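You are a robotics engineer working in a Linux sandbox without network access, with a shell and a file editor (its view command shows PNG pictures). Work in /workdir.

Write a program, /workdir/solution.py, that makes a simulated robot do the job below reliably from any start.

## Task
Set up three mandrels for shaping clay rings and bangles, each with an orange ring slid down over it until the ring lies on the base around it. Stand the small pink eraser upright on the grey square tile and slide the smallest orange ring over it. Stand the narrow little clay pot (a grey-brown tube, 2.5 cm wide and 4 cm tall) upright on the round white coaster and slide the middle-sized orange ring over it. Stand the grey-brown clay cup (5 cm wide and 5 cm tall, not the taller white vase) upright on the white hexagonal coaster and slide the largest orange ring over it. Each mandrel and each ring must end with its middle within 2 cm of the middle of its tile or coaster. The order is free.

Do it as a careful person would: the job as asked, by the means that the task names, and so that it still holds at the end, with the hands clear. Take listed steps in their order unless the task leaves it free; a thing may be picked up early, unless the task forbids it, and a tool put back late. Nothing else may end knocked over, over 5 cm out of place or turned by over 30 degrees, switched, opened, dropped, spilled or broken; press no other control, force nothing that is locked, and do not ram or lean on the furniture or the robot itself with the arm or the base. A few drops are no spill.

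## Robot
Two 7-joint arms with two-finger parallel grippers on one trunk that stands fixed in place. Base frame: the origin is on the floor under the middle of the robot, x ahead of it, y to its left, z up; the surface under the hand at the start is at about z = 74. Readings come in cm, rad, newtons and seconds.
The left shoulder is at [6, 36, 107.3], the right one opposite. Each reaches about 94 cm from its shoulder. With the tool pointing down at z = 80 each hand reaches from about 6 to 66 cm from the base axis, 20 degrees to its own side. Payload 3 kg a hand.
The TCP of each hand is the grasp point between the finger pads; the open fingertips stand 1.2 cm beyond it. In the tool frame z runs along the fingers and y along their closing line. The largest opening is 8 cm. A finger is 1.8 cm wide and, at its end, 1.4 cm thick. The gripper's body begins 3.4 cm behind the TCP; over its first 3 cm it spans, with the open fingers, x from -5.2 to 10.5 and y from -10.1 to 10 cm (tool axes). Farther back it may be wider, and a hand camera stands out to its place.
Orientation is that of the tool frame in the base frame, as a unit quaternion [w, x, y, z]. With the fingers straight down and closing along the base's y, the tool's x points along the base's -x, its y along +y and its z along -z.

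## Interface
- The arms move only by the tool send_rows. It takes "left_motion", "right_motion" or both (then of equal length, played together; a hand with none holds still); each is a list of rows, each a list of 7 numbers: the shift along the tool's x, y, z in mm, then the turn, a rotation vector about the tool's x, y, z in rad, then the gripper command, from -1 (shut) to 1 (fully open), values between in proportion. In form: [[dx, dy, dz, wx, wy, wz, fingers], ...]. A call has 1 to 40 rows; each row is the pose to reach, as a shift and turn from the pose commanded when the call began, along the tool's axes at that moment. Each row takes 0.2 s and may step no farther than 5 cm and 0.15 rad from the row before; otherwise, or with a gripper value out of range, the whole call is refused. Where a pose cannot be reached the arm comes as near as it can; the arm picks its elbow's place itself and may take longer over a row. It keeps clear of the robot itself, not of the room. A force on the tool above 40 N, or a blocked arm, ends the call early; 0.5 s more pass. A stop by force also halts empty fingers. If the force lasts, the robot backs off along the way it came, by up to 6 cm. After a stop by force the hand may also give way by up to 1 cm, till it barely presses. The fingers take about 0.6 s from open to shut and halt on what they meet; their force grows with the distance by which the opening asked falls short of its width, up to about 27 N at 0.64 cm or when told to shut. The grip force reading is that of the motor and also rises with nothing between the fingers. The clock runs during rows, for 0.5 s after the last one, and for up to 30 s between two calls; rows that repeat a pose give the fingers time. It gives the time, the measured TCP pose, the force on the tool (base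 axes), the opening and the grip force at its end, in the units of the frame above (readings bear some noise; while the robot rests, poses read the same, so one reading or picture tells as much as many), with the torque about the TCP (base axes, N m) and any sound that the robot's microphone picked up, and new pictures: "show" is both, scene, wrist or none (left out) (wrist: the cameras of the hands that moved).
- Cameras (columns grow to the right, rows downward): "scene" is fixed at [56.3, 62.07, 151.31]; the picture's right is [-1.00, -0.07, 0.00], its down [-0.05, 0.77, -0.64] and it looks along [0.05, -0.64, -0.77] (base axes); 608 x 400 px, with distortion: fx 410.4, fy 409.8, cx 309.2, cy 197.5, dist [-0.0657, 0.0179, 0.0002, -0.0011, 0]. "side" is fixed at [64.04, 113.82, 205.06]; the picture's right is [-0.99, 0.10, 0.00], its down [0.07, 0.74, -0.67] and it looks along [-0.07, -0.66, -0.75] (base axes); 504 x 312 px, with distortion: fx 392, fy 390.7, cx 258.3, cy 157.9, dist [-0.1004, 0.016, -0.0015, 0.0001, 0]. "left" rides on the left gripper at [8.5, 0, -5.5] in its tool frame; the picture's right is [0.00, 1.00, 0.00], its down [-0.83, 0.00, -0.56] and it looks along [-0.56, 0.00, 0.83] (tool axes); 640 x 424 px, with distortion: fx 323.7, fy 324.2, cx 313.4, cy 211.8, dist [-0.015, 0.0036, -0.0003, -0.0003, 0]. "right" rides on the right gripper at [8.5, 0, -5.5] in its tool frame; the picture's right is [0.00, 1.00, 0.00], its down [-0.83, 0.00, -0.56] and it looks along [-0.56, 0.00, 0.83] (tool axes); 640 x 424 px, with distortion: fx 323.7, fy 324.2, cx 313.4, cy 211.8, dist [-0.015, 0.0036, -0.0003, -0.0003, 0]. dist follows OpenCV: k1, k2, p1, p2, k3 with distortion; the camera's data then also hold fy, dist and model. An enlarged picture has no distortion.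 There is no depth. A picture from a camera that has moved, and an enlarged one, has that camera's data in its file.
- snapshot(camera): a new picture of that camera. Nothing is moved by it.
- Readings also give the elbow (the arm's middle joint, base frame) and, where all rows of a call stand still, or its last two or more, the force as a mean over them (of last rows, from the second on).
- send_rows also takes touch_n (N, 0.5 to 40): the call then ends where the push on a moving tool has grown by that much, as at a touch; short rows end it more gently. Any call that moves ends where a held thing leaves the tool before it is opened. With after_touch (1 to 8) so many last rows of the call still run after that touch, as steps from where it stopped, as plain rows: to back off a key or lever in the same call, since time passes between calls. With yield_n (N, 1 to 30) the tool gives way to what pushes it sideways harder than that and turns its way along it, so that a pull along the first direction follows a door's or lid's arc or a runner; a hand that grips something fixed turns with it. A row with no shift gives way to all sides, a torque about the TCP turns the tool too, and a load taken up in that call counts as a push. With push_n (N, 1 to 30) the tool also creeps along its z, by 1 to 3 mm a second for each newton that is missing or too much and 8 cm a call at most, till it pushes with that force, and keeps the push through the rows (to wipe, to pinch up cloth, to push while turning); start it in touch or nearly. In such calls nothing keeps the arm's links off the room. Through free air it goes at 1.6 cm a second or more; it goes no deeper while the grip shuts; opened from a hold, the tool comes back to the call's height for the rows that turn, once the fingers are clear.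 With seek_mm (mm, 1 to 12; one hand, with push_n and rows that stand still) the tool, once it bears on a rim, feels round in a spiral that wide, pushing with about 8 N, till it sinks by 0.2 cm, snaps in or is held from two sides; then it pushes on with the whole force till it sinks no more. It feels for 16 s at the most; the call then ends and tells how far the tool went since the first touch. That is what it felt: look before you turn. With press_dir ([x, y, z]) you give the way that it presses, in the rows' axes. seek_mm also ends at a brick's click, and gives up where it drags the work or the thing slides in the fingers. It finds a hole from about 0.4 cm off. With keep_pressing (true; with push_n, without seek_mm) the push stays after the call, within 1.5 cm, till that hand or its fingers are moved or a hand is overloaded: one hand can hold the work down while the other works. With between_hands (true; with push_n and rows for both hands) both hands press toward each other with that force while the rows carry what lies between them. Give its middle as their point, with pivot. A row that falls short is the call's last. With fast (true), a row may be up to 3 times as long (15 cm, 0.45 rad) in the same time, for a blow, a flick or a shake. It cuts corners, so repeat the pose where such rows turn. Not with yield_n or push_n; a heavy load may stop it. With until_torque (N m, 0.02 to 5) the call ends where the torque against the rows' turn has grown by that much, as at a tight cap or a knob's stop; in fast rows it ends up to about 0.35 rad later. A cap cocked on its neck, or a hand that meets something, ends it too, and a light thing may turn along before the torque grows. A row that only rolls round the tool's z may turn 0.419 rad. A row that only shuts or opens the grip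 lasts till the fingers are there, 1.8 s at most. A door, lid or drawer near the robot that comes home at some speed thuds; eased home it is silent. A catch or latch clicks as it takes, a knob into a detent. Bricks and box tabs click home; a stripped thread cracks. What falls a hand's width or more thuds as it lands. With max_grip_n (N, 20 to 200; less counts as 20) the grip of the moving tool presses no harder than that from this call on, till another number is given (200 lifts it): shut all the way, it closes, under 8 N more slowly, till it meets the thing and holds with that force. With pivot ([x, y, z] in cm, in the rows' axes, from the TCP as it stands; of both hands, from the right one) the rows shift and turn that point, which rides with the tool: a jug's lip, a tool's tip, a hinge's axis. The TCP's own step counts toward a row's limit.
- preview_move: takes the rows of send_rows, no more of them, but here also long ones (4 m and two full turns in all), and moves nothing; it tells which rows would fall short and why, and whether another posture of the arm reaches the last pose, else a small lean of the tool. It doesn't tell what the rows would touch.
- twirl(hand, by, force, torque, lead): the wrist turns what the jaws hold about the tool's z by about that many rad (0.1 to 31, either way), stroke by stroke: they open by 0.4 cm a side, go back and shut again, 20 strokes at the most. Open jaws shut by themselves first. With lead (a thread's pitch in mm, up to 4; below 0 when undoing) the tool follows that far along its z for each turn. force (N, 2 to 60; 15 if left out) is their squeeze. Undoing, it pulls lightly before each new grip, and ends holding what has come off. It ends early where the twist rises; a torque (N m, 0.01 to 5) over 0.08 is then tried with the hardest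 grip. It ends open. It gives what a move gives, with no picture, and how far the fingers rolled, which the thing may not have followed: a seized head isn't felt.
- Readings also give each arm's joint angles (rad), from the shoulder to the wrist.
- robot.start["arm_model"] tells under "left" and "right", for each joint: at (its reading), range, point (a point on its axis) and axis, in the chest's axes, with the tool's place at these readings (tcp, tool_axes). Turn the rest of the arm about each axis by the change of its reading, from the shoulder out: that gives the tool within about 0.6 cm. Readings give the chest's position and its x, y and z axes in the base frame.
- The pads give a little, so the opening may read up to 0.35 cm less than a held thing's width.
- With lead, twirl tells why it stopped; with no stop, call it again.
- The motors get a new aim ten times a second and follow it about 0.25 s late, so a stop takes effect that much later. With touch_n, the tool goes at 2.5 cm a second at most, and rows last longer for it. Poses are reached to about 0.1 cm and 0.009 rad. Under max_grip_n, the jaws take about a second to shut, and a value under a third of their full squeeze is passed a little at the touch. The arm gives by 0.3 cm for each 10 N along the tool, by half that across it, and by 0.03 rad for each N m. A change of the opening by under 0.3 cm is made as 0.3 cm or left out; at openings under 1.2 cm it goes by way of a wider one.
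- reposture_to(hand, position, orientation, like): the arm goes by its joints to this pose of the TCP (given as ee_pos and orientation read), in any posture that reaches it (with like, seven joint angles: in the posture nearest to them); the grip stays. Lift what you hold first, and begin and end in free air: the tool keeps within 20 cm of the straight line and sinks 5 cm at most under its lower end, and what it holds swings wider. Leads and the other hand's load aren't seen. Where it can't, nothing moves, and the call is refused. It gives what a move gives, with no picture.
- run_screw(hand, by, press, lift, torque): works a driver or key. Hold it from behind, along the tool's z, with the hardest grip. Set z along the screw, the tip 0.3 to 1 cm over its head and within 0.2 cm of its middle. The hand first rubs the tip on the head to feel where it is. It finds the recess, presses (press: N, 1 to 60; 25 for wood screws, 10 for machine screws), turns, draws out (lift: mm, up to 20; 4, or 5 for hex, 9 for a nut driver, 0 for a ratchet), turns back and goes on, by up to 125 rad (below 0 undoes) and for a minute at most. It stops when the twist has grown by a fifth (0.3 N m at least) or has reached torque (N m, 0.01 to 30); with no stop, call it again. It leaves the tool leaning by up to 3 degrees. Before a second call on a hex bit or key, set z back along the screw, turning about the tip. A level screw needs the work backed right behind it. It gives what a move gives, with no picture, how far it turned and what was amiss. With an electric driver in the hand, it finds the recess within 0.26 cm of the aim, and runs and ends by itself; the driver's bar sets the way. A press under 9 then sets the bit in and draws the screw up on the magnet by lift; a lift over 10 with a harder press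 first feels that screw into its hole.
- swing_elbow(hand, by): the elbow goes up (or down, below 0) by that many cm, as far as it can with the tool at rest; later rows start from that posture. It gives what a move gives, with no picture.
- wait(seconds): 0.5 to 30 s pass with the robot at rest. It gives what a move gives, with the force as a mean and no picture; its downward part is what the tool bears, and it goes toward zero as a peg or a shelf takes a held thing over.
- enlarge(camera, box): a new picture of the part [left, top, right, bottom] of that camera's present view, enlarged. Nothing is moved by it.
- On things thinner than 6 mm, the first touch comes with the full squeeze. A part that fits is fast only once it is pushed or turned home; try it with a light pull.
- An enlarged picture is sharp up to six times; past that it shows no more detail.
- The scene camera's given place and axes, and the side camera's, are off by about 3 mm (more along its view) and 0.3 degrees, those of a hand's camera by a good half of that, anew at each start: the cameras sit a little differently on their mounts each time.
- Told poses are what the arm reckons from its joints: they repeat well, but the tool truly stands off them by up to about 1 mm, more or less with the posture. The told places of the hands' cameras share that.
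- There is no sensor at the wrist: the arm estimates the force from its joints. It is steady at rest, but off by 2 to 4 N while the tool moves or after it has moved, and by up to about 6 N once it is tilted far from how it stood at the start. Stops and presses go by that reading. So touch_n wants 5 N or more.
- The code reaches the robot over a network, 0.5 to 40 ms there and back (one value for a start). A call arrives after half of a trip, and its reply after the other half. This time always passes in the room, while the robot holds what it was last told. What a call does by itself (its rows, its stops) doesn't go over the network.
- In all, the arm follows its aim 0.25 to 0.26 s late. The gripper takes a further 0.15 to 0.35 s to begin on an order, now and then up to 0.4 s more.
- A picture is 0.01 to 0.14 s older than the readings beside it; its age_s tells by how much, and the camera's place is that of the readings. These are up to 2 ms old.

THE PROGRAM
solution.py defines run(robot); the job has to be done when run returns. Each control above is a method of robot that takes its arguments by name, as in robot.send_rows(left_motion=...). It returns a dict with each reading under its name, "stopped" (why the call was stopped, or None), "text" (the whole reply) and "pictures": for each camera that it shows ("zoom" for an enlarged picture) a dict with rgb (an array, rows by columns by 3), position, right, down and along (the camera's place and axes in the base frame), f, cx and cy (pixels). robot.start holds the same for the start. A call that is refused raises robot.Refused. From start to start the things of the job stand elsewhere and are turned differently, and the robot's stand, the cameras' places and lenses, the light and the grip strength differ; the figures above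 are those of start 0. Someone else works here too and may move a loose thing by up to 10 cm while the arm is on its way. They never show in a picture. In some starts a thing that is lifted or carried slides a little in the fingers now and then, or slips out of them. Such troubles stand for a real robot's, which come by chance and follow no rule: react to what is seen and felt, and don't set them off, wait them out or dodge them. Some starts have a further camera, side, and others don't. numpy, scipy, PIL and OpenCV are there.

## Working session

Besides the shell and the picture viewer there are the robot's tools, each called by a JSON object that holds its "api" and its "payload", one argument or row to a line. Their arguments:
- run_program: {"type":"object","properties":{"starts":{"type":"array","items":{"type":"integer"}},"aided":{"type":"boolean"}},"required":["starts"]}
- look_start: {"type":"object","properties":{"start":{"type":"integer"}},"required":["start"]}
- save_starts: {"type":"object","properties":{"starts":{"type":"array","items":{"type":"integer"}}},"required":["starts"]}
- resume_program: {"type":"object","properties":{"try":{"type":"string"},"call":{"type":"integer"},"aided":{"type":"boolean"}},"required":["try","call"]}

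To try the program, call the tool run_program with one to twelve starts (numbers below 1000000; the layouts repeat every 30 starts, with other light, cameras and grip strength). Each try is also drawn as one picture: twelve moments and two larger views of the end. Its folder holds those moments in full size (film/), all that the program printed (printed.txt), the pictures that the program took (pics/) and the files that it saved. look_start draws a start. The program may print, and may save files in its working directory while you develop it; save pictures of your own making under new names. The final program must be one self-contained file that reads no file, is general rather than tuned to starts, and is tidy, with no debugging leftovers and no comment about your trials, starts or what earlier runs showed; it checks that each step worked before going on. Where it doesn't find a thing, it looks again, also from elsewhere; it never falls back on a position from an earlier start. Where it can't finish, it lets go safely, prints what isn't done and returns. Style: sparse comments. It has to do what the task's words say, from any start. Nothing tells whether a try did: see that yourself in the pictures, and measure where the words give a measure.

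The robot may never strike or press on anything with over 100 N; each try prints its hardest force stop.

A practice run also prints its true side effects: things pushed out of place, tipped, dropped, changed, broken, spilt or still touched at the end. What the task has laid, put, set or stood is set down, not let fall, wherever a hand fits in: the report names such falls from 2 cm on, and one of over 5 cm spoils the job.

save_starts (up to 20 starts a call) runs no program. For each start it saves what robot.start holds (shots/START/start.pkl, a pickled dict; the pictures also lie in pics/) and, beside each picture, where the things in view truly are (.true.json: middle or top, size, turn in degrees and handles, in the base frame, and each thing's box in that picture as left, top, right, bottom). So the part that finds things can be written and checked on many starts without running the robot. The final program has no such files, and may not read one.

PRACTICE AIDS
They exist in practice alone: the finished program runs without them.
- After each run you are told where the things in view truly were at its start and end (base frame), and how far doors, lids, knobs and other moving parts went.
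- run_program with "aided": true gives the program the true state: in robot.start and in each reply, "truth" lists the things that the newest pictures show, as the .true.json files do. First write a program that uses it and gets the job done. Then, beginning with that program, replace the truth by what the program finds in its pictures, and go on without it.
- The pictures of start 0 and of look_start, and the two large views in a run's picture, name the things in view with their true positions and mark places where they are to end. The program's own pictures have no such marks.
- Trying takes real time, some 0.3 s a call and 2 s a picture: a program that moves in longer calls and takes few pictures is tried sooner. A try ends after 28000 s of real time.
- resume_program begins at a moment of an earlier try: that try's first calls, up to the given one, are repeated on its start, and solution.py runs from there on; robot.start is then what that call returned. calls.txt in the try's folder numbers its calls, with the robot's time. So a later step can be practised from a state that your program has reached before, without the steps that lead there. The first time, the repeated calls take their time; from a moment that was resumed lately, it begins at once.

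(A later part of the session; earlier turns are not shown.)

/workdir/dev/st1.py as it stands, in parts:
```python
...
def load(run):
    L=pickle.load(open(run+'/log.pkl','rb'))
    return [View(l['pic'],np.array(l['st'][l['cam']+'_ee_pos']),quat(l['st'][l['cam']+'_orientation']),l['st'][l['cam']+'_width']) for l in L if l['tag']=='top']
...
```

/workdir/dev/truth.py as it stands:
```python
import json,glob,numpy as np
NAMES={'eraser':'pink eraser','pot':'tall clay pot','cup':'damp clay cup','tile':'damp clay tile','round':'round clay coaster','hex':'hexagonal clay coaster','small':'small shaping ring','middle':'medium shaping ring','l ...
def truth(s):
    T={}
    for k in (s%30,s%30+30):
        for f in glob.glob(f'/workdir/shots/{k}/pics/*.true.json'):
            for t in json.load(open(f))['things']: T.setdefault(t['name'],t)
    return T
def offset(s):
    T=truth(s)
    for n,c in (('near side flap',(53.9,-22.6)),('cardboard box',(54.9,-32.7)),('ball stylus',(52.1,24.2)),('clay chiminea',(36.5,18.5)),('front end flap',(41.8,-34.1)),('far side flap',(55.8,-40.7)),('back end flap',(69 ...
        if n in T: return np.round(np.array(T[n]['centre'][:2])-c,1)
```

```bash
cd /workdir; cat dev/src/f_job.py
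```

```text
class Job:
    MAX_TURNS, MAX_SURVEYS = 45, 5

    def __init__(self, robot):
        self.body = Body(robot)
        self.things, self.fixtures, self.failed = {}, [], []
        self.planner, self.surveys, self.looks_left = None, 0, 2
        self.hand, self.load, self.gripped, self.aimed, self.exit = HANDS[0], None, None, None, None
        self.spots, self.attempts, self.planned, self.checked = [], 0, 0.0, set()
        self.edge = far_edge([self.body.view(self.body.shoot(hand, robot.start['pictures'][hand])) for hand in HANDS])

    # Moving

    @staticmethod
    def rest(hand):
        return np.array([48, 62 * SIDE[hand], TABLE + 34, 0.0, 0.0])

    def unwind(self, hand):
        x, y = self.body.pose(hand)[:2]
        self.body.unwind(hand, np.array([min(x, self.edge - 18), y, TABLE + 32]))

    def withdraw(self):
        self.back_out()
        for hand in sorted(self.body.stuck):
            self.unwind(hand)

    def glide(self, hand, onward):
        """Goes to the first of these poses, in a posture from which the arm can follow the others."""
        for unwound in (False, True):
            if unwound:
                self.unwind(hand)
            path, awkward = self.planner.way(hand, onward, max(self.body.width(hand), self.body.asked[hand]), self.load)
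            if awkward < Planner.AWKWARD or unwound:
                if not self.body.move({hand: path}, 2.2 if self.load else 3.5, free=True):
                    raise Trouble('the hand was stopped on its way', self.body.pose(hand))
                if self.planner.awkwardness(hand, onward[None])[0] < Planner.AWKWARD:
                    return
        raise Trouble('the arm cannot go on from its posture')

    def park(self, hands):
        for hand in hands:
            if self.planner and np.linalg.norm(self.body.pose(hand) - self.rest(hand)) > 5:
                self.glide(hand, self.rest(hand)[None])

    def travel(self, hand, onward):
        self.park(other for other in HANDS if other != hand)
        self.hand, self.aimed = hand, (hand, onward[-1])
        self.glide(hand, onward)

    def creep(self, poses):
        return self.body.move({self.hand: poses}, 1.0, touch_n=9)

    def descend(self, route, poses):
        self.exit = route.poses
        if not self.creep(poses):
            raise Trouble('the hand met something on its way down', route.poses[0])

    def back_out(self):
        """Leaves a grasp or a set-down the way the hand came in."""
        poses, self.exit = self.exit, None
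        if poses is not None:
            here = self.body.pose(self.hand)
            passed = np.linalg.norm(poses[:, :3] - here[:3], axis=1).argmin()
            ahead = poses[passed + (poses[passed, 2] < here[2] + 0.1):]
            if len(ahead) and not self.body.move({self.hand: ahead}, 1.5):
                raise Trouble('the hand was stopped on its way up', here)

    # Looking

    def sweep(self):
        """Three rows of pictures from high over the bench, the last with the hands turned round."""
        rows = ((29, 0, 34, ((33, -9), (20, -21), (6, -33))), (18, 0, 26, ((9, -28), (23, -15), (36, -3))),
                (14, 180, 34, ((31, -8), (17, -19), (4, -31))))
        shots, shift = [], 4 * (self.surveys % 2 - 1)
        self.body.asked = dict.fromkeys(HANDS, 8.0)
        for back, turn, tilt, stops in rows:
            if turn:
                self.body.move({hand: [[self.edge - 18, y, TABLE + 30, -SIDE[hand] * yaw, 0] for yaw in (0, turn)]
                                for hand, y in zip(HANDS, (30, -15))}, 4.5, free=True)
            for stop in stops:
                self.body.move({hand: [[self.edge - back, y + shift, TABLE + 30, -SIDE[hand] * turn, tilt]]
                                for hand, y in zip(HANDS, stop)}, 4.5, free=True)
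                shots += [self.body.shoot(hand) for hand in HANDS]
        self.body.move({hand: [[48, 30 * SIDE[hand], TABLE + 32, -SIDE[hand] * turn / 2, 0], self.rest(hand)] for hand in HANDS}, 4.5, free=True)
        return shots

    def survey(self):
        """Maps the whole bench and finds the things on it."""
        self.park(HANDS)
        self.surveys += 1
        shots = self.sweep()
        for hand in HANDS:
            self.body.calibrate([shot for shot in shots if shot.hand == hand])
        views = [self.body.view(shot) for shot in shots]
        stereo = Stereo(views)
        points = stereo.points(self.edge - BENCH_DEPTH)
        carton = find_carton(points)
        self.fixtures = [carton] if carton else []
        for carton, view in itertools.product(self.fixtures, views):
            carton.hide_in(view)
        self.review(KINDS, Chart(views, (self.edge - 23, 0), (24, 60)))
        for view in views:
            view.cue_maps.clear()
        self.planner = Planner(Room(self.edge, stereo, points, carton, self.things.values()), self.body, self.things, self.failed)
        self.looks_left -= 1

    def others(self, name):
        return [thing for thing in self.things.values() if thing.name != name] + self.fixtures

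    def missing(self):
        return [name for name in KINDS if name not in self.things and not (self.load and self.load.name == name)]

    def review(self, names, chart):
        for name in KINDS:
            if name in names:
                known, others = self.things.pop(name, None), self.others(name)
                covered = known and name in BASES and any(self.on_base(thing, known) for thing in self.things.values())
                if thing := find(name, chart, others, known) or covered and known:
                    self.things[name] = thing

    def look(self):
        """A picture from the working hand, in which its load is measured anew."""
        view, tool = self.body.view(self.body.shoot(self.hand)), self.body.tool(self.hand)
        if self.load:
            if not self.holds():
                raise Trouble(f'the {self.load.kind.label} is not in the fingers')
            self.load = measure_load(self.load, self.gripped, view, self.others(None), *tool)
            view.screens = [self.load.carried(*tool)]
        return view

    def look_down(self, spot, offsets):
        views = []
        for offset in offsets:
            hand, pose = self.planner.outlook([self.hand] if self.load or views else HANDS, spot, offset, self.load)
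            if not self.load:
                self.body.asked[hand] = 8.0
            self.travel(hand, pose[None])
            views.append(self.look())
        return Chart(views, spot, 15)

    def look_round(self, spot):
        """Finds the things near a spot again, and those that are missing, from three places."""
        near = [name for name, thing in self.things.items() if np.linalg.norm(thing.centre[:2] - spot[:2]) < 6]
        self.review(near + self.missing(), self.look_down(spot, ((3, 0), (-3, 5), (-3, -5))))
        self.spots, self.looks_left = [], 2

    def sight(self, name, views):
        """Confirms in a first view that a thing is in its place, or refines that with a second; returns the correction."""
        known, others = self.things[name], self.others(name)
        if len(views) > 1:
            seen = rested(fit(known, views, others, [0.2, 0.2, 0.1, 0], UP, (0.3, 0.3, 1, 0)), others)
        else:
            seen = find(name, Chart(views, known.centre, 9), others, known)
        if seen is None or seen.apart(known) > 1.5 or seen.axis @ known.axis < 0.95:
            raise Trouble(f'the {known.kind.label} is not where it was', known.centre)
        self.things[name] = seen
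        return seen.centre - known.centre

    # Handling

    def holds(self):
        return self.body.width(self.hand) > self.load.kind.radius

    def pick(self, name, route):
        hand = route.hand
        self.body.asked[hand] = opening(self.things[name])
        self.travel(hand, route.poses[::-1])
        route = route.moved(self.sight(name, [self.look()]))
        self.descend(route, [0.6 * route.poses[2] + 0.4 * route.poses[3]])
        route = route.moved(self.sight(name, [self.look()]))
        self.descend(route, route.poses[2::-1])
        self.body.grip(hand, 0.0)
        thing = self.things[name]
        if abs(self.body.width(hand) - 2 * thing.kind.radius) > 0.6:
            self.body.grip(hand, opening(thing))
            raise Trouble(f'the fingers missed the {thing.kind.label}', thing.centre)
        self.load = self.gripped = self.things.pop(name).relative(*self.body.tool(hand))
        self.attempts = 0
        self.checked.clear()
        self.look()
        self.exit = route.poses[:3]
        self.back_out()

    def aim(self, route, goal, views):
        """The route again after a new look at the load and at what it goes on, and the fall left at its end."""
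        lean = upright_tilt(self.load.axis)
        views.append(self.look())
        if goal.base:
            self.sight(goal.mandrel or goal.base, views)
        if abs(upright_tilt(self.load.axis) - lean) > 10:
            raise Trouble(f'the {self.load.kind.label} has turned in the fingers')
        lows, fall = self.planner.low_poses(self.load, goal, [route.poses[0, 3]], route.poses[0, 4])
        return route.moved((lows[0] - route.poses[0])[:3]), fall

    def put(self, goal, route):
        hand, name, views = self.hand, self.load.name, []
        self.attempts += 1
        self.travel(hand, route.poses[::-1])
        route, _ = self.aim(route, goal, views)
        self.descend(route, route.poses[2:0:-1])
        route, fall = self.aim(route, goal, views)
        self.exit = route.poses
        self.body.move({hand: route.poses[1:2]})
        self.creep([shifted(route.poses[0], (0 if fall else -0.4) * UP)])
        self.look()
        there, floor = self.load.carried(*self.body.tool(hand)), goal.point(self.things)[2]
        if there.foot > floor + fall + 0.6:
            raise Trouble(f'the {there.kind.label} did not go all the way down', there.centre)
        self.body.grip(hand, opening(there))
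        self.things[name], self.load = standing(name, there.centre, floor), None
        self.back_out()
        self.sight(name, [self.look()])

    # Deciding

    @staticmethod
    def on_base(thing, base):
        return bool(thing and base) and thing.upright and thing.apart(base) < 1.85 and thing.foot > TABLE + 0.3

    def complete(self, *names):
        base, mandrel, ring = map(self.things.get, names)
        return self.on_base(mandrel, base) and self.on_base(ring, base) and ring.apart(mandrel) < ring.kind.bore

    def open_steps(self):
        missing = self.missing()
        for base, mandrel, ring in SETS:
            if base in missing or mandrel in missing or self.complete(base, mandrel, ring):
                continue
            stood = self.on_base(self.things.get(mandrel), self.things[base])
            strays = [name for name, thing in self.things.items() if name not in (*BASES, mandrel, stood and ring)
                      and thing.apart(self.things[base]) < thing.kind.radius + KINDS[ring].radius]
            if strays:
                yield strays[0], self.planner.free_spot(strays[0])
            elif not stood:
                yield mandrel, self.planner.mandrel_goal(base, mandrel, ring)
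            elif ring not in missing:
                yield ring, Goal(base, mandrel)

    def choose(self):
        """The first open step, unless it is hard and will be easier once the other sets are done."""
        put_off = []
        for name, goal in self.open_steps():
            plan = self.planner.plan(name, goal)
            if plan.cost < Planner.TOO_RISKY:
                later = self.planner.supposing(standing(other, self.things[base].centre, self.things[base].top)
                                               for base, *pair in SETS for other in pair if name not in pair and base in self.things)
                if plan.cost <= Planner.EASY or plan.cost < later.plan(name, goal).cost + 2:
                    return plan
                put_off.append(plan)
        return min(put_off, key=lambda plan: plan.cost, default=None)

    def deliver(self, goal):
        """Sets the load down at its goal, or on a free spot if that cannot be done from this grasp."""
        route = goal and self.planner.best_set_down(self.hand, self.load, goal)
        if not route or route.cost > self.planned + 20:
            goal = self.planner.free_spot(self.load.name)
            route = self.planner.best_set_down(self.hand, self.load, goal)
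        self.put(goal, route)

    def inspect(self, names):
        """Looks down on a finished set once more."""
        spot = self.things[names[0]].centre
        self.review(names, self.look_down(spot, [(0, 0)]))
        if not self.complete(*names):
            raise Trouble(f'the {KINDS[names[0]].label} needs a closer look', spot)
        self.checked.add(names)

    def turn(self):
        """Does the next thing that is called for; False when nothing is."""
        self.aimed = None
        if self.load and not self.holds():
            self.spots, self.load = [self.body.pose(self.hand)] * 2, None
        self.withdraw()
        if self.spots:
            self.look_round(self.spots.pop())
        elif self.load:
            self.deliver(dict(self.open_steps()).get(self.load.name) if self.attempts < 3 else None)
        elif self.missing() and self.looks_left and self.surveys < self.MAX_SURVEYS:
            self.survey()
        elif plan := self.choose():
            self.planned = plan.cost
            self.pick(plan.name, plan.grasp)
            self.deliver(plan.goal)
        elif unchecked := [names for names in SETS if self.complete(*names) and names not in self.checked]:
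            self.inspect(unchecked[0])
        else:
            return False
        return True

    def do(self):
        for _ in range(self.MAX_TURNS):
            try:
                if not self.turn():
                    break
            except Trouble as trouble:
                print(f'Trying again: {trouble}.')
                if trouble.spot is not None:
                    self.spots = [trouble.spot] * 2
                if self.aimed:
                    self.failed.append(self.aimed)
        self.leave()

    def leave(self):
        try:
            self.withdraw()
            if self.load and self.holds():
                self.deliver(None)
            self.park(HANDS)
        except Trouble as trouble:
            print(f'The hands may not be clear: {trouble}.')
        for base, mandrel, ring in SETS:
            if not self.complete(base, mandrel, ring):
                print(f'Not done: the {KINDS[mandrel].label} on the {KINDS[base].label} with the {KINDS[ring].label} round it.')


def run(robot):
    Job(robot).do()
```

```bash
cd /workdir; cat dev/src/b_view.py dev/src/bb_find.py
```

```text
def edge_cues(log, free, sigma):
    """Three complex maps: the doubled angle of any edge, and the ways in which redness and brightness grow."""
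    log = cv2.GaussianBlur(log, (0, 0), sigma)
    slope = (cv2.Sobel(log, -1, 1, 0) + 1j * cv2.Sobel(log, -1, 0, 1)) * np.float32(np.hypot(sigma, 1) / 8)
    light, red, blue = slope.mean(-1), slope[..., 0] - slope[..., 1], slope[..., 2] - slope[..., 1]
    strength = np.sqrt(abs(light) ** 2 + abs(red) ** 2 + abs(blue) ** 2) + 1e-6
    faint = 0.06 / np.sqrt(sigma, dtype=np.float32)
    cues = [(light ** 2 + red ** 2 + blue ** 2) / (strength * (strength + faint)), red / (abs(red) + 0.04), light / (abs(light) + faint)]
    return (np.array(cues) * free).astype(np.complex64)[..., None].view(np.float32)


class View:
    """An undistorted picture, its camera, and a mask that leaves out the fingers."""
    FULL = 30000

    def __init__(self, picture, eye, wood):
        self.lens = np.array([[picture['f'], 0, picture['cx']],
                              [0, picture.get('fy', picture['f']), picture['cy']], [0, 0, 1]])
        self.rgb = cv2.undistort(picture['rgb'], self.lens, np.array(picture.get('dist', [0.0] * 5)))
        self.eye, self.wood = eye, wood
        self.matrix = self.lens @ np.array([picture['right'], picture['down'], picture['along']])
        self.free = np.pad(np.ones(np.subtract(self.rgb.shape[:2], 6), np.uint8), 3)
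        self.log = np.log(self.rgb.astype(np.float32) + 10)
        self.cue_maps, self.screens = {}, []

    def project(self, points):
        image = (points - self.eye) @ self.matrix.T
        return image[..., :2] / np.maximum(image[..., 2:], 1e-3)

    def sample(self, image, points):
        return cv2.remap(image, self.project(points).astype(np.float32), None, cv2.INTER_LINEAR)

    def cues(self, point, blur):
        """Edge cues at a scale of about so many cm at this point, as parts of FULL."""
        pixels = blur * self.lens[0, 0] / ((point - self.eye) @ self.matrix[2])
        sigma = 2 ** np.clip(np.rint(np.log2(pixels)), 0, 3)
        if sigma not in self.cue_maps:
            self.cue_maps[sigma] = (edge_cues(self.log, self.free, sigma) * self.FULL).astype(np.int16)
        return self.cue_maps[sigma]

    def plane(self, z):
        """Homography from (x, y) at this height to the picture."""
        return np.column_stack([self.matrix[:, :2], self.matrix @ (z * UP - self.eye)])

    def hide(self, points):
        cv2.fillConvexPoly(self.free, cv2.convexHull(self.project(points).astype(np.int32)), 0)

    def hide_fingers(self, origin, axes, width):
        sections = ((1.4, -0.15, 1.6), (-0.7, -0.15, 1.7), (-2.3, 0.7, 2.9), (-3.6, 0.7, 2.9))
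        for side, pair in itertools.product((-1, 1), zip(sections, sections[1:])):
            corners = [[x, side * (width / 2 + y), z] for z, *span in pair for y in span for x in (-1.15, 1.15)]
            self.hide(origin + np.array(corners) @ axes.T)
        return self

    def from_above(self, image, z, corner, shape, cell):
        """An image of this view laid out on a level plane, rows along x and columns along y."""
        cells = np.array([[0, cell, corner[0]], [cell, 0, corner[1]], [0, 0, 1]])
        return cv2.warpPerspective(image, self.plane(z) @ cells, (int(shape[1]), int(shape[0])),
                                   flags=cv2.INTER_LINEAR | cv2.WARP_INVERSE_MAP)


def far_edge(views):
    """The x where the warm wood of the bench gives way to the grey wall."""
    corner, shape, cell = (45.0, -40.0), (325, 450), 0.2
    steps, seen = 0.0, 75.0
    for view in views:
        warmth = view.from_above(view.log[..., 0] - view.log[..., 2], TABLE, corner, shape, cell)
        warmth = ndimage.gaussian_filter(warmth, (0.8, 7))
        free = ndimage.binary_erosion(view.from_above(view.free, TABLE, corner, shape, cell), iterations=5)[2:-2]
        steps = steps + (np.clip(warmth[:-4] - warmth[4:], -0.06, 0.06) * free).sum(1)
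        seen = seen + free.sum(1)
    return corner[0] + (np.argmax(steps / seen) + 3.5) * cell


class Stereo:
    """Heights of the surfaces in overlapping views, by a sweep of level planes at half size."""
    HALF = np.array([[0.5, 0, -0.25], [0, 0.5, -0.25], [0, 0, 1]])

    def __init__(self, views):
        self.views = views
        self.textures = [self.texture(view) for view in views]
        self.heights = [self.sweep(index) for index in range(len(views))]

    @staticmethod
    def texture(view):
        image = cv2.GaussianBlur(cv2.resize(view.log, None, fx=0.5, fy=0.5, interpolation=cv2.INTER_AREA), (0, 0), 0.6)
        free = cv2.erode(view.free, np.ones((3, 3)))[::2, ::2].astype(np.float32)

        def around(values):
            return cv2.GaussianBlur(values * free, (0, 0), 2.5) / (cv2.GaussianBlur(free, (0, 0), 2.5) + 1e-3)

        detail = image.mean(-1) - around(image.mean(-1))
        warmth = image[..., 0] - image[..., 2]
        return np.dstack([detail * free / np.sqrt(around(detail ** 2) + 0.012 ** 2), warmth - np.median(warmth), free])

    def sweep(self, index):
        view, own = self.views[index], self.textures[index]
        over = view.eye[2] - TABLE
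        levels = view.eye[2] - 1 / np.linspace(1 / (over + 1), 1 / (over - 20), 90)
        near = np.argsort([np.linalg.norm(other.eye - view.eye) for other in self.views])[1:6]
        costs = []
        for z in levels:
            back = np.linalg.inv(self.HALF @ view.plane(z))
            best = second = np.full(own.shape[:2], 0.75, np.float32)
            for other in near:
                warped = cv2.warpPerspective(self.textures[other], self.HALF @ self.views[other].plane(z) @ back,
                                             own.shape[1::-1], flags=cv2.INTER_LINEAR | cv2.WARP_INVERSE_MAP)
                error = cv2.absdiff(warped, own)
                cost = np.minimum(error[..., 0], 1.5) * 0.8 + np.minimum(error[..., 1] * 1.5, 0.4)
                cost = cv2.blur(np.where(warped[..., 2] * own[..., 2] > 0.99, cost, np.float32(0.75)), (5, 5))
                best, second = np.minimum(best, cost), np.minimum(second, np.maximum(best, cost))
            costs.append((best + second) / 2)
        costs = np.stack(costs, -1)
        choice = self.smoothed(costs).argmin(-1)
        matched = (np.take_along_axis(costs, choice[..., None], -1)[..., 0] < 0.62) & (own[..., 2] > 0)
        heights = levels[choice]
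        bias = np.median(heights[matched & (abs(heights - TABLE) < 0.95)]) - TABLE
        return np.where(matched, heights - bias * ((view.eye[2] - heights) / over) ** 2, np.nan)

    @staticmethod
    def smoothed(costs, step=0.08, jump=1.2):
        """Semi-global matching along the four picture directions."""
        total = np.zeros_like(costs)
        for axis, way in itertools.product((0, 1), (1, -1)):
            run = np.zeros_like(np.moveaxis(costs, axis, 0)[0])
            for line, sums in zip(np.moveaxis(costs, axis, 0)[::way], np.moveaxis(total, axis, 0)[::way]):
                run -= run.min(-1, keepdims=True)
                best = np.minimum(run, jump)
                best[:, 1:] = np.minimum(best[:, 1:], run[:, :-1] + step)
                best[:, :-1] = np.minimum(best[:, :-1], run[:, 1:] + step)
                run = line + best
                sums += run
        return total

    def votes(self, points):
        """How many views see a surface at each point, and how many see through it."""
        agree = through = 0
        for view, heights in zip(self.views, self.heights):
            column, row = np.clip(np.rint(view.project(points) / 2 - 0.25), 0, np.subtract(heights.shape[::-1], 1)).astype(int).T
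            above = points[:, 2] - heights[row, column]
            agree, through = agree + (abs(above) < 0.7), through + (above > 1.5)
        return agree, through

    def points(self, front):
        found = []
        for view, heights in zip(self.views, self.heights):
            row, column = np.nonzero(np.isfinite(heights))
            rays = np.column_stack([column * 2 + 0.5, row * 2 + 0.5, np.ones(len(row))]) @ np.linalg.inv(view.matrix).T
            points = view.eye + rays * ((heights[row, column] - view.eye[2]) / rays[:, 2])[:, None]
            points = points[view.eye[0] + rays[:, 0] * (TABLE - view.eye[2]) / rays[:, 2] > front]
            agree, through = self.votes(points)
            found.append(points[(agree > 2) & (through < 0.7 * agree) | (agree == 2) & (through == 0) & (points[:, 2] > TABLE + 10)])
        return np.vstack(found)


ANY, RED, LIGHT = range(3)
BLURS = (0.16, 0.08, 0.04)


def climb(worth, start, cover, floor):
    """The cross-entropy method: moves a cloud of trials uphill, and keeps it at least so wide."""
    random = np.random.default_rng(0)
    for _ in range(3):
        trials = random.multivariate_normal(start, cover, 300)
        best = trials[np.argsort(worth(trials))[-20:]]
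        start, cover = best.mean(0), 2 * np.cov(best.T)
    return start, cover + np.diag(np.square(floor))


def edge_points(corners, project, cue, count, sign=1):
    """Evenly spread points on the outline of some corners, with the weights for a cue that grows or falls inward."""
    hull = cv2.convexHull(project(corners).astype(np.float32), returnPoints=False)[:, 0]
    loop = corners[np.append(hull, hull[0])]
    steps = np.diff(project(loop) @ [1, 1j])
    along = np.append(0, abs(steps).cumsum())
    marks = (np.arange(count) + 0.5) * along[-1] / count
    outward = -1j * np.exp(1j * np.angle(steps[np.searchsorted(along, marks) - 1]))
    weights = outward ** 2 if cue == ANY else -sign * outward
    points = np.column_stack([np.interp(marks, along, values) for values in loop.T])
    return points, np.column_stack([weights.real, weights.imag]), cue


def edges(thing, eye, project, cue):
    """The outline of a thing, and its mouth or its bright rim."""
    kind = thing.kind
    yield edge_points(np.vstack([thing.circle(*step) for step in kind.profile]), project, cue, 48)
    if thing.name in BASES:
        yield edge_points(thing.circle(kind.radius + 0.04, 0.52), project, LIGHT, 48)
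    elif kind.bore and unit(eye - thing.centre - thing.axis * kind.height / 2) @ thing.axis > 0.15:
        yield edge_points(thing.circle(kind.bore, kind.height), project, ANY if thing.name in RINGS else LIGHT, 32, -1)


class Outline:
    """The edges that a thing should show in a view, less what is out of the picture or hidden."""

    def __init__(self, thing, view, others):
        self.thing, self.view = thing, view
        self.screens = [other for other in others + view.screens
                        if other.name not in (thing.name, *BASES) and other.distance(thing.centre) < 16]
        self.edges = list(edges(thing, view.eye, view.project, RED if thing.name in RINGS else ANY))
        self.parts, self.count = [], 0
        for points, weights, cue in self.edges:
            shown = self.shown(points)
            if shown.any():
                self.parts.append((points[shown] - thing.centre, weights[shown], cue))
                self.count += shown.sum()

    def shown(self, points):
        shown = self.view.sample(self.view.free, points[None])[0] > 0
        rays = points[:, None] + unit(self.view.eye - points)[:, None] * np.geomspace(0.3, 16, 70)[:, None]
        for screen in self.screens:
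            shown &= screen.distance(rays).min(1) > 0.1
        return shown

    def match(self, centres, turns, blur):
        """Summed edge evidence for the thing moved to each centre and turned by each matrix."""
        cues = self.view.cues(self.thing.centre, blur)
        return sum((self.view.sample(cues[cue], centres[:, None] + points @ np.swapaxes(turns, 1, 2)) * weights).sum((1, 2))
                   for points, weights, cue in self.parts) / View.FULL

    def tints(self):
        inward = 0.7 if self.thing.name in MANDRELS else 1 - 0.2 / self.thing.kind.radius
        points = self.thing.centre + inward * (self.edges[0][0] - self.thing.centre)
        return self.view.sample(self.view.log, points[None])[0][self.shown(points)] @ TINT - self.view.wood


def outlines(thing, views, others):
    ahead = [view for view in views if unit(thing.centre - view.eye) @ view.matrix[2] > 0.6]
    return [outline for outline in (Outline(thing, view, others) for view in ahead) if outline.count >= 10]


def fit(guess, views, others, spread, hinge, stiffness):
    """Moves and turns a thing to where its outlines match best, from a coarse scale to a fine one."""
    thing, move, cover = guess, np.zeros(4), np.diag(np.square(spread))

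    def worth(trials):
        centres, turns = guess.centre + trials[:, :3], turning((trials[:, 3:] - move[3]) * hinge)
        match = sum(outline.match(centres, turns, blur) for outline in seen)
        return match / sum(outline.count for outline in seen) - trials ** 2 @ stiffness

    for blur in BLURS:
        seen = outlines(thing, views, others)
        if seen:
            move, cover = climb(worth, move, cover, np.minimum(spread, [blur / 2] * 3 + [blur / 4]))
            thing = Thing(guess.name, guess.centre + move[:3], turning(move[3] * hinge) @ guess.axes)
    return thing


def likeness(thing, views, others):
    """How well edges and colour match in the views that show most of it; about 1 where the thing truly is."""
    seen = outlines(thing, views, others)
    if not seen:
        return 0.0
    counts = np.array([outline.count for outline in seen])
    matches = np.array([outline.match(thing.centre[None], np.eye(3)[None], BLURS[-1])[0] for outline in seen])
    better = np.nonzero(matches >= np.median(matches))[0]
    tints = np.vstack([seen[index].tints() for index in better])
    miss = np.linalg.norm(np.median(tints, 0) - thing.kind.tint) if len(tints) else 0.2
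    return matches[better].sum() / (counts[better].sum() + 3) / thing.kind.contrast - 3 * max(miss - 0.07, 0)


class Chart:
    """Edge cues of several views laid over each other on level planes, to propose where things are."""
    CELL = 0.15

    def __init__(self, views, middle, reach):
        self.views, self.corner, self.shape = views, np.subtract(middle[:2], reach), np.full(2, 2) * reach // self.CELL
        self.planes = {}

    def plane(self, z):
        if z not in self.planes:
            cues, seen = 0.0, np.float32(0.5)
            for view in self.views:
                log, free = (view.from_above(image, z, self.corner, self.shape, self.CELL) for image in (view.log, view.free))
                free = cv2.erode(free, np.ones((5, 5)))
                cues, seen = cues + edge_cues(log, free, 1.0), seen + free
            self.planes[z] = (cues / (np.linalg.norm(cues, axis=-1) + 0.1 * seen)[..., None]).astype(np.float16)
        return self.planes[z]

    def match(self, thing):
        cues = self.plane(round(thing.centre[2] + thing.upright * (thing.kind.height / 2 - 0.2 * (not thing.kind.bore) * thing.kind.height), 1))
        total, count = 0.0, 0
        for points, weights, cue in edges(thing, 300 * UP, lambda points: points[:, 1::-1], RED if thing.kind.tint[0] > 0.15 else ANY):
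            kernels = np.zeros((2, 71, 71), np.float32)
            np.add.at(kernels, (slice(None), *np.rint(points[:, :2].T / self.CELL + 35).astype(int)), weights.T)
            for part, kernel in enumerate(kernels):
                total = total + cv2.filter2D(cues[cue][..., part].astype(np.float32), -1, kernel, borderType=cv2.BORDER_CONSTANT)
            count += len(points)
        return total / count

    def proposals(self, shapes):
        """The likeliest places for any of these things, which are given at the origin."""
        matches = np.array([self.match(thing) for thing in shapes], np.float32)
        best = matches.max(0)
        peaks = np.argwhere((best == ndimage.maximum_filter(best, 11)) & (best > 0.3))
        for x, y in sorted(peaks, key=lambda peak: -best[tuple(peak)])[:8]:
            thing = shapes[matches[:, x, y].argmax()]
            yield replace(thing, centre=thing.centre + np.append(self.corner + self.CELL * np.array([x, y]), 0))


def floor_at(spot, others):
    tops = [base.top for base in others if base.name in BASES and np.linalg.norm(base.centre[:2] - spot[:2]) < 3.3]
    return max(tops, default=TABLE)


def rested(thing, others):
    floor = TABLE if thing.name in BASES else floor_at(thing.centre, others)
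    return replace(thing, centre=thing.centre + (floor - thing.foot) * UP)


def guesses(name, chart, others):
    """A few places where a thing may stand, and a few where it may lie either way round."""
    corners = KINDS[name].corners
    groups = [[standing(name, (0, 0), TABLE, turn) for turn in (np.arange(0, 2 * np.pi / corners, 0.13) if corners else [0])]]
    if name not in BASES:
        groups += [[standing(name, (0, 0), TABLE + KINDS['tile'].height)],
                   [lying(name, (0, 0), TABLE, turn) for turn in np.radians(range(0, 180, 12))]]
    for shapes in groups:
        found = [rested(thing, others) for thing in chart.proposals(shapes)]
        for thing in sorted(found, key=lambda thing: -likeness(thing, chart.views, others))[:3]:
            yield thing
            if not thing.upright:
                yield replace(thing, axes=turning(np.pi * UP) @ thing.axes)


def find(name, chart, others, known=None):
    """The best match for a thing if it is good enough. Less is asked at the place where it is known to be."""
    excluding = (Carton.name, *(BASES if name in BASES else RINGS if name in RINGS else RINGS + MANDRELS))
    rivals = [other for other in others if other.name in excluding]
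    found = []
    for guess in [known] * bool(known) + list(guesses(name, chart, others)):
        hold, bar, start = (0.35, 0.33, 0.15) if guess is known else (0.03, 0.75, -0.1 * (not guess.upright))
        turn = 0.06 * (guess.kind.corners > 0 or not guess.upright)
        thing = fit(rested(guess, others), chart.views, others, [0.3, 0.3, 0.1, turn], UP, (hold, hold, 1, 3 * hold))
        worth = likeness(thing, chart.views, others)
        if worth > bar and all(other.distance(thing.centre) > thing.kind.radius / 2 for other in rivals):
            found.append((worth + start, rested(thing, others)))
    return max(found, key=lambda pair: pair[0])[1] if found else None


def measure_load(load, gripped, view, others, origin, axes):
    """The load in the tool frame, which may have slid down or turned in the fingers since it was gripped."""
    thing = fit(gripped.carried(origin, axes), [view], others, [0.25, 0.25, 0.4, 0.08], axes[:, 1], (0.7, 0.7, 0.1, 1.5))
    bar = likeness(load.carried(origin, axes), [view], others) + (0.03 if load.name in RINGS else 0.2)
    return thing.relative(origin, axes) if likeness(thing, [view], others) > max(bar, 0.35) else load


def pad_shift(view, origin, axes, width):
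    """How far a hand camera sits from its told place, by the dark finger pads in its view."""
    pads = [origin + grid((-0.95, 0.82), side * (width / 2 + np.array([0, 0.92])), (-0.42, 1.08)) @ axes.T for side in (-1, 1)]
    parts = [edge_points(corners, view.project, LIGHT, 60, -1) for corners in pads]
    shift, cover = np.zeros(3), 0.04 * np.eye(3)
    for blur in BLURS:
        cue = view.cues(origin, blur)[LIGHT]
        shift, cover = climb(lambda trials: sum((view.sample(cue, points - trials[:, None]) * weights).sum((1, 2))
                                                for points, weights, _ in parts), shift, cover, [blur / 2] * 3)
    return shift
```

```bash
cd /workdir; cat dev/harness.py dev/wrapper.py dev/lg.py dev/mv.py; python3 dev/mv.py 022_start342 118 136; ls runs/022_start342
```

```text
import sys,os,re,pickle,time,traceback,importlib.util,numpy as np
sys.path.insert(0,'/workdir/dev')
from truth import NAMES,offset
class Rec:
    def __init__(s,robot):
        s.r=robot; s.start=robot.start; s.Refused=robot.Refused; s.st={k:v for k,v in robot.start.items() if k!='pictures'}; s.log=[]; s.T={}; s.n=0; s.f=open('log.txt','w'); s.tag='start'; s.job=None; s.flaps={}; s.moves=[]
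        s.see(robot.start)
        for c,p in robot.start['pictures'].items():
            if c in('left','right'): s.log.append(dict(tag='start',cam=c,pic=p,st=dict(s.st),truth=dict(s.T)))
    def say(s,*a): print(f"[{s.n} {s.st['t']:.0f}s]",*a,file=s.f,flush=True)
    def see(s,rep):
        inv={v:k for k,v in NAMES.items()}; s.fresh=set()
        for t in rep.get('truth') or []:
            if 'flap' in t['name']:
                a=t['now']
                old=s.flaps.get(t['name'])
                if old is not None and old!=a: s.say('FLAP',t['name'],old,a,s.tag,*[(h,s.st[h+'_ee_pos'],s.st[h+'_joint angles']) for h in('left','right') if abs(s.st[h+'_ee_pos'][1])<55])
                s.flaps[t['name']]=a
            if t['name'] in inv:
                n=inv[t['name']]; o=s.T.get(n); s.fresh.add(n)
                held=s.job and s.job.load and s.job.load.name==n
                if o and not held and np.linalg.norm(np.subtract(o['centre'],t['centre']))>.25 and not o.get('held'): s.say('TRUTH MOVED',n,o['centre'],'->',t['centre'],'tilt',t['tilt'],'yaw',o['yaw'],t['yaw'])
                s.T[n]=dict(t,held=bool(held))
    def __getattr__(s,name):
        f=getattr(s.r,name)
        def call(**kw):
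            rep=f(**kw); s.n+=1
            s.st.update({k:v for k,v in rep.items() if k not in('pictures','truth','arm_model')})
            s.moves.append((s.n,name,s.tag,{k:v for k,v in s.st.items() if k.startswith(('left_','right_'))},kw))
            if name=='send_rows' and kw.get('show'): s.see(rep)
            if name=='snapshot':
                s.see(rep); c=kw['camera']; j=s.job
                s.log.append(dict(tag=s.tag,n=s.n,cam=c,pic=rep['pictures'][c],st={k:v for k,v in s.st.items() if k not in('arm_model','text','truth')},truth=dict(s.T),fresh=set(s.fresh),
                    mount=j and j.body.mount[c].copy(),wood=j and j.body.wood[c],load=j and j.load and vars(j.load).copy(),things=j and {k:vars(v).copy() for k,v in j.things.items()}))
            extra=[l for l in rep.get('text','').split('\n') if ': [' not in l and not re.match(r'(t|left_\w+|right_\w+|truth|pictures?|stops so far):',l)] if name!='snapshot' else []
            extra=[l for l in extra if not l.startswith('hardest press of base')]
            if name=='reposture_to': kw={}
            if extra and not(s.tag=='put' and 'touch_n' in kw and len(kw[s.job.hand+'_motion'])<11 and 'changed by as' in extra[0]): s.say(name,s.tag,{k:v for k,v in kw.items() if 'motion' not in k},' | '.join(extra)[:260])
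            return rep
        return call
def fmt(x):
    if isinstance(x,np.ndarray): return str(np.round(x,2).tolist())
    if isinstance(x,float): return f'{x:.2f}'
    if isinstance(x,(tuple,list)): return '('+', '.join(fmt(y) for y in x[:5])+')'
    n=type(x).__name__
    if n=='Thing': return f'{x.name}@{fmt(x.centre)}'+('' if x.axis[2]>.9999 else f' ax{fmt(x.axis)}')
    if n=='Route': return f'{x.hand} {fmt(x.poses[0])} aside {np.linalg.norm(x.poses[2,:2]-x.poses[0,:2]):.0f} cost {x.cost:.1f}'
    if n=='Goal': return f'goal({x.base},{x.mandrel},{fmt(x.spot)})'
    if n=='View': return 'view'
    return str(x)
def trace(rec,owner,name,tag=False,show=True):
    if not hasattr(owner,name): return
    f=getattr(owner,name)
    def g(*a,**k):
        old=rec.tag; args=[x for x in a if type(x).__name__ not in('Job','Planner','Body')]
        if tag: rec.tag=name; rec.say('>',name,*map(fmt,args))
        try: r=f(*a,**k)
        finally: rec.tag=old
        if show and not tag: rec.say('  ',name,*map(fmt,args[:1]),'->',fmt(r))
        return r
    setattr(owner,name,g)
def go(robot,patch=None):
    spec=importlib.util.spec_from_file_location('core','/workdir/dev/core.py'); core=importlib.util.module_from_spec(spec); sys.modules['core']=core; spec.loader.exec_module(core)
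    rec=Rec(robot); rec.seed=int(re.findall(r'start(\d+)',os.getcwd())[0])
    init=core.Job.__init__
    def init2(self,r): init(self,r); rec.job=self
    core.Job.__init__=init2
    core.print=lambda *a:(rec.say('PRINT',*a),print(*a))
    def err(th,fresh=True):
        t=rec.T.get(th.name)
        if not t: return ''
        return f" ERR {fmt(th.centre-t['centre'])} tilt {np.degrees(np.arccos(min(th.axis[2],1))):.0f}/{t['tilt']}"+('' if th.name in rec.fresh else ' stale')
    find=core.find
    def find2(name,chart,others,known=None):
        r=find(name,chart,others,known); rec.say('   find',name,len(chart.views),fmt(r),(f'like {core.likeness(r,chart.views,others):.2f}'+err(r)) if r else ('MISS '+(f'like {core.likeness(known,chart.views,others):.2f}'+err(known) if known else '')))
        return r
    core.find=find2
    sight=core.Job.sight
    def sight2(self,name,views):
        r=sight(self,name,views)
        if len(views)>1: rec.say('   refine',name,'like 1',err(self.things[name]))
        return r
    core.Job.sight=sight2
    look=core.Job.look
    def look2(self):
        v=look(self)
        if self.load: rec.say('   load',fmt(self.load.centre),f'up {core.upright_tilt(self.load.axis):.0f} w {self.body.width(self.hand)} like {core.likeness(v.screens[0],[v],self.others(None)):.2f}',err(v.screens[0]))
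        return v
    core.Job.look=look2
    if patch: patch(core,rec)
    for n in('survey','pick','put','look_round','inspect','leave'): trace(rec,core.Job,n,True)
    trace(rec,core.Planner,'outlook'); trace(rec,core.Job,'unwind',True)
    try: core.run(rec); rec.say('END')
    except Exception as e: rec.say('CRASH',traceback.format_exc()); print('CRASH',repr(e))
    finally: pickle.dump(rec.log,open('log.pkl','wb')); pickle.dump(rec.moves,open('moves.pkl','wb'))
import sys; sys.path.insert(0,'/workdir/dev')
import harness
def run(robot): harness.go(robot)
import sys,re,os
for f in sys.argv[1:]:
    print('==',f)
    for l in open(f+'/log.txt'):
        l=l.rstrip(); m=re.search(r'ERR \[(.*?)\] tilt (\d+)/([\d.]+)',l); k=re.search(r'like (-?[\d.]+)',l)
        if m and 'MISS' not in l:
            e=[float(x) for x in m[1].split(',')]
            if (max(map(abs,e))<.4 or 'stale' in l) and abs(float(m[2])-float(m[3]))<8 and float(k[1])>.6: continue
        if 'outlook' in l or 'untwist' in l or 'inspect' in l and 'FLAP' not in l: continue
        c=re.search(r'> (pick|put).*cost ([\d.]+)',l)
        if c and float(c[2])<5 and not os.environ.get('V'): continue
        print(re.sub(r'\s+',' ',l).replace(', ',',')[:190])
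import pickle,sys,numpy as np
sys.path.insert(0,'/workdir/dev'); from base import quat
np.set_printoptions(precision=2,suppress=True,linewidth=200)
M=pickle.load(open(f'runs/{sys.argv[1]}/moves.pkl','rb')); h=sys.argv[4] if len(sys.argv)>4 else 'left'
for n,name,tag,st,kw in M:
    if int(sys.argv[2])<=n<=int(sys.argv[3]) and name!='snapshot':
        a=quat(st[h+'_orientation']); print(n,name[:4],tag[:4],np.array(st[h+'_ee_pos']).round(1),round(np.degrees(np.arctan2(-a[0,1],a[1,1]))),round(np.degrees(np.arctan2(a[2,0],-a[2,2]))),np.array(st[h+'_joint angles']),np.array(st[h+'_force']).round(),st[h+'_width'])
118 send put [ 48.   62.  108.1] 0 0 [-0.3  -0.17 -0.24  2.23 -0.05  1.07 -0.52] [-0.  1. -0.] 3.44
119 send put [ 48.  62. 108.] 0 0 [-0.3  -0.17 -0.24  2.23 -0.05  1.07 -0.52] [-0.  1. -0.] 3.44
121 send pick [ 48.1  62.  108. ] 0 0 [-0.3  -0.17 -0.24  2.23 -0.05  1.07 -0.52] [0. 2. 0.] 3.44
122 send pick [ 48.1  62.  108. ] 0 0 [-0.3  -0.17 -0.24  2.23 -0.05  1.07 -0.52] [-1.  1.  0.] 3.44
123 send pick [ 48.  62. 108.] 0 0 [-0.3  -0.17 -0.24  2.23 -0.05  1.07 -0.52] [-1.  1. -1.] 3.44
124 repo pick [ 48.   62.  108.1] 0 0 [-0.3  -0.17 -0.24  2.23 -0.05  1.07 -0.52] [-1.  1. -1.] 3.44
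125 send pick [ 48.   62.  108.1] 0 0 [-0.3  -0.17 -0.24  2.23 -0.05  1.07 -0.52] [-1.  2. -1.] 3.44
126 send pick [ 54.7  39.1 108.1] -42 0 [-0.04 -0.18 -0.03  2.25 -0.01  1.07 -0.79] [1. 1. 1.] 6.53
127 send pick [60.  21.  93.1] -74 0 [ 0.14  0.22  0.13  2.17 -0.05  0.75 -0.99] [-1.  2. -1.] 6.53
128 send pick [60.2 19.6 92.4] -76 -1 [ 0.16  0.24  0.14  2.19 -0.07  0.66 -0.98] [-2. -2. -1.] 6.53
129 send look [58.8 20.7 92.9] -111 17 [ 0.21  0.23  0.14  2.17 -0.46  0.84 -1.26] [-0.  0.  1.] 7.99
130 repo unwi [ 54.9  20.4 100.4] -113 20 [ 0.23 -0.04  0.17  2.33 -0.46  0.84 -1.26] [-2. -0. -1.] 7.99
131 repo unwi [ 50.1  20.7 106. ] -116 22 [ 0.25 -0.3   0.18  2.48 -0.44  0.83 -1.28] [-0.  1. -0.] 7.99
132 repo unwi [ 52.1  20.5 107.4] -76 9 [ 0.29 -0.23  0.1   2.35 -0.3   0.94 -0.73] [-1. -1. -1.] 7.99
133 repo unwi [ 53.8  19.9 108.8] -37 0 [ 0.24 -0.16  0.12  2.23 -0.14  1.04 -0.21] [-2. -1. -2.] 7.99
134 repo unwi [ 55.3  18.9 110.4] 0 0 [ 0.21 -0.1   0.12  2.1   0.02  1.14  0.32] [-1.  1. -2.] 7.99
135 send look [ 48.2  19.8 107. ] 0 0 [ 0.32 -0.28  0.04  2.38  0.02  1.05  0.35] [-1. -2.  0.] 7.99
136 send look [63.3 19.7 95.1] 0 0 [ 0.27  0.28  0.01  2.02 -0.    0.84  0.28] [-1.  1. -1.] 7.99
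calls.txt
film
film.png
log.pkl
log.txt
moves.pkl
pics
printed.txt
solution.py
```

```bash
cd /workdir; grep -n -A12 "^\[12[0-9]" runs/022_start342/log.txt | head -60; sed -n 120,134p runs/022_start342/calls.txt | cut -c1-300; python3 - <<'E'
import pickle,numpy as np
np.set_printoptions(precision=2,suppress=True,linewidth=200)
M=pickle.load(open('runs/022_start342/moves.pkl','rb'))
for n,name,tag,st,kw in M:
    if n in (127,128,129):
        print(n,np.array(kw['left_motion']), st['left_elbow'])
E
```

```text
41:[120 185s]    find pot 1 pot@[47.99, 0.59, 76.67] like 1.08 ERR [-0.01, -0.01, -0.03] tilt 0/0
42:[120 185s] > pick middle left [60.92, 18.03, 75.85, -80.0, 0.0] aside 0 cost 2.4
43:[128 207s] send_rows pick {} stopped in row 2 (left hand): the force on the tool passed its limit at 74 N (the readings are from after the stop); the commanded pose is now the measured one
44:[128 207s] PRINT Trying again: the hand was stopped on its way.
45:[128 207s] > look_round [60.2, 19.56, 92.39, -76.33, -0.94]
46:[128 207s]    outlook (left, right) -> (left, [57.2, 19.56, 85.0, -120.0, 22.0])
47:[129 209s] PRINT Trying again: the left arm fell short.
48:[129 209s] > unwind left
49-[134 216s] > look_round [60.2, 19.56, 92.39, -76.33, -0.94]
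50-[134 216s]    outlook (left, right) -> (left, [63.2, 19.56, 85.0, 0.0, 0.0])
51-[138 222s]    outlook (left) -> (left, [57.2, 24.56, 85.0, 0.0, 0.0])
52-[140 223s]    outlook (left) -> (left, [57.2, 14.56, 85.0, 0.0, 0.0])
53-[142 225s]    find middle 3 middle@[60.98, 18.01, 75.0] like 0.95 ERR [-0.02, 0.01, 0.0] tilt 0/0
54-[142 225s] > pick middle left [60.93, 17.99, 75.85, 30.0, -9.0] aside 0 cost 4.2
55-[144 235s]    find middle 1 middle@[60.98, 18.03, 75.0] like 0.87 ERR [-0.02, 0.03, 0.0] tilt 0/0
56-[146 238s]    find middle 1 middle@[60.96, 18.0, 75.0] like 0.83 ERR [-0.04, -0.0, 0.0] tilt 0/0
57-[149 242s]    load [0.07, 0.04, 0.89] up -9 w 4.72 like 0.78  ERR [-0.03, -0.03, -0.07] tilt 0/0
58-[150 243s] > put goal(round,pot,[0.0, 0.0]) left [47.91, 0.61, 76.59, -40.0, -8.91] aside 0 cost 0.1
59-[154 249s]    load [0.1, 0.02, 0.89] up -9 w 4.72 like 0.97  ERR [-0.0, 0.05, -0.11] tilt 0/0
60-[154 249s]    find pot 1 pot@[47.92, 0.67, 76.67] like 0.80 ERR [-0.08, 0.07, -0.03] tilt 0/0
120 184.6 s snapshot
121 194.4 s send_rows
122 196.1 s send_rows
123 197.8 s send_rows
124 199.3 s reposture_to
125 201.0 s send_rows
126 204.0 s send_rows
127 205.9 s send_rows
128 206.7 s send_rows
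129 209.0 s send_rows
130 210.1 s reposture_to
131 212.0 s reposture_to
132 213.4 s reposture_to
133 215.0 s reposture_to
134 216.4 s reposture_to
127 [[ -25.58  -15.33   16.59   -0.      0.      0.09    0.64]
 [ -48.02  -29.24   38.49   -0.      0.      0.17    0.64]
 [ -70.46  -43.14   60.39   -0.      0.      0.25    0.64]
 [ -92.93  -57.06   82.31   -0.      0.      0.33    0.64]
 [-115.37  -70.96  104.21   -0.      0.      0.41    0.64]
 [-137.81  -84.86  126.11   -0.      0.      0.49    0.64]
 [-160.28  -98.78  148.03   -0.      0.      0.57    0.64]] [20.7, 32.81, 136.3]
128 [[-26.85   0.96  19.83   0.    -0.     0.08   0.64]
 [-31.52   1.01  23.67   0.    -0.     0.1    0.64]
 [-31.54   0.98  34.     0.    -0.     0.1    0.64]
 [-31.63   0.87  68.48   0.    -0.     0.1    0.64]
 [-31.71   0.76 102.43   0.    -0.     0.1    0.64]
 [-31.71   0.76 102.43   0.    -0.     0.1    0.64]] [20.9, 32.5, 136.11]
129 [[  0.48  -1.99  -0.11   0.05   0.05   0.1    1.  ]
 [  0.97  -3.98  -0.23   0.05   0.1    0.21   1.  ]
 [  1.45  -5.97  -0.34   0.03   0.15   0.32   1.  ]
 [  1.93  -7.97  -0.46   0.01   0.2    0.42   1.  ]
 [  2.42  -9.96  -0.57  -0.01   0.25   0.53   1.  ]
 [  2.9  -11.95  -0.69  -0.04   0.3    0.63   1.  ]] [20.4, 31.71, 136.3]
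```

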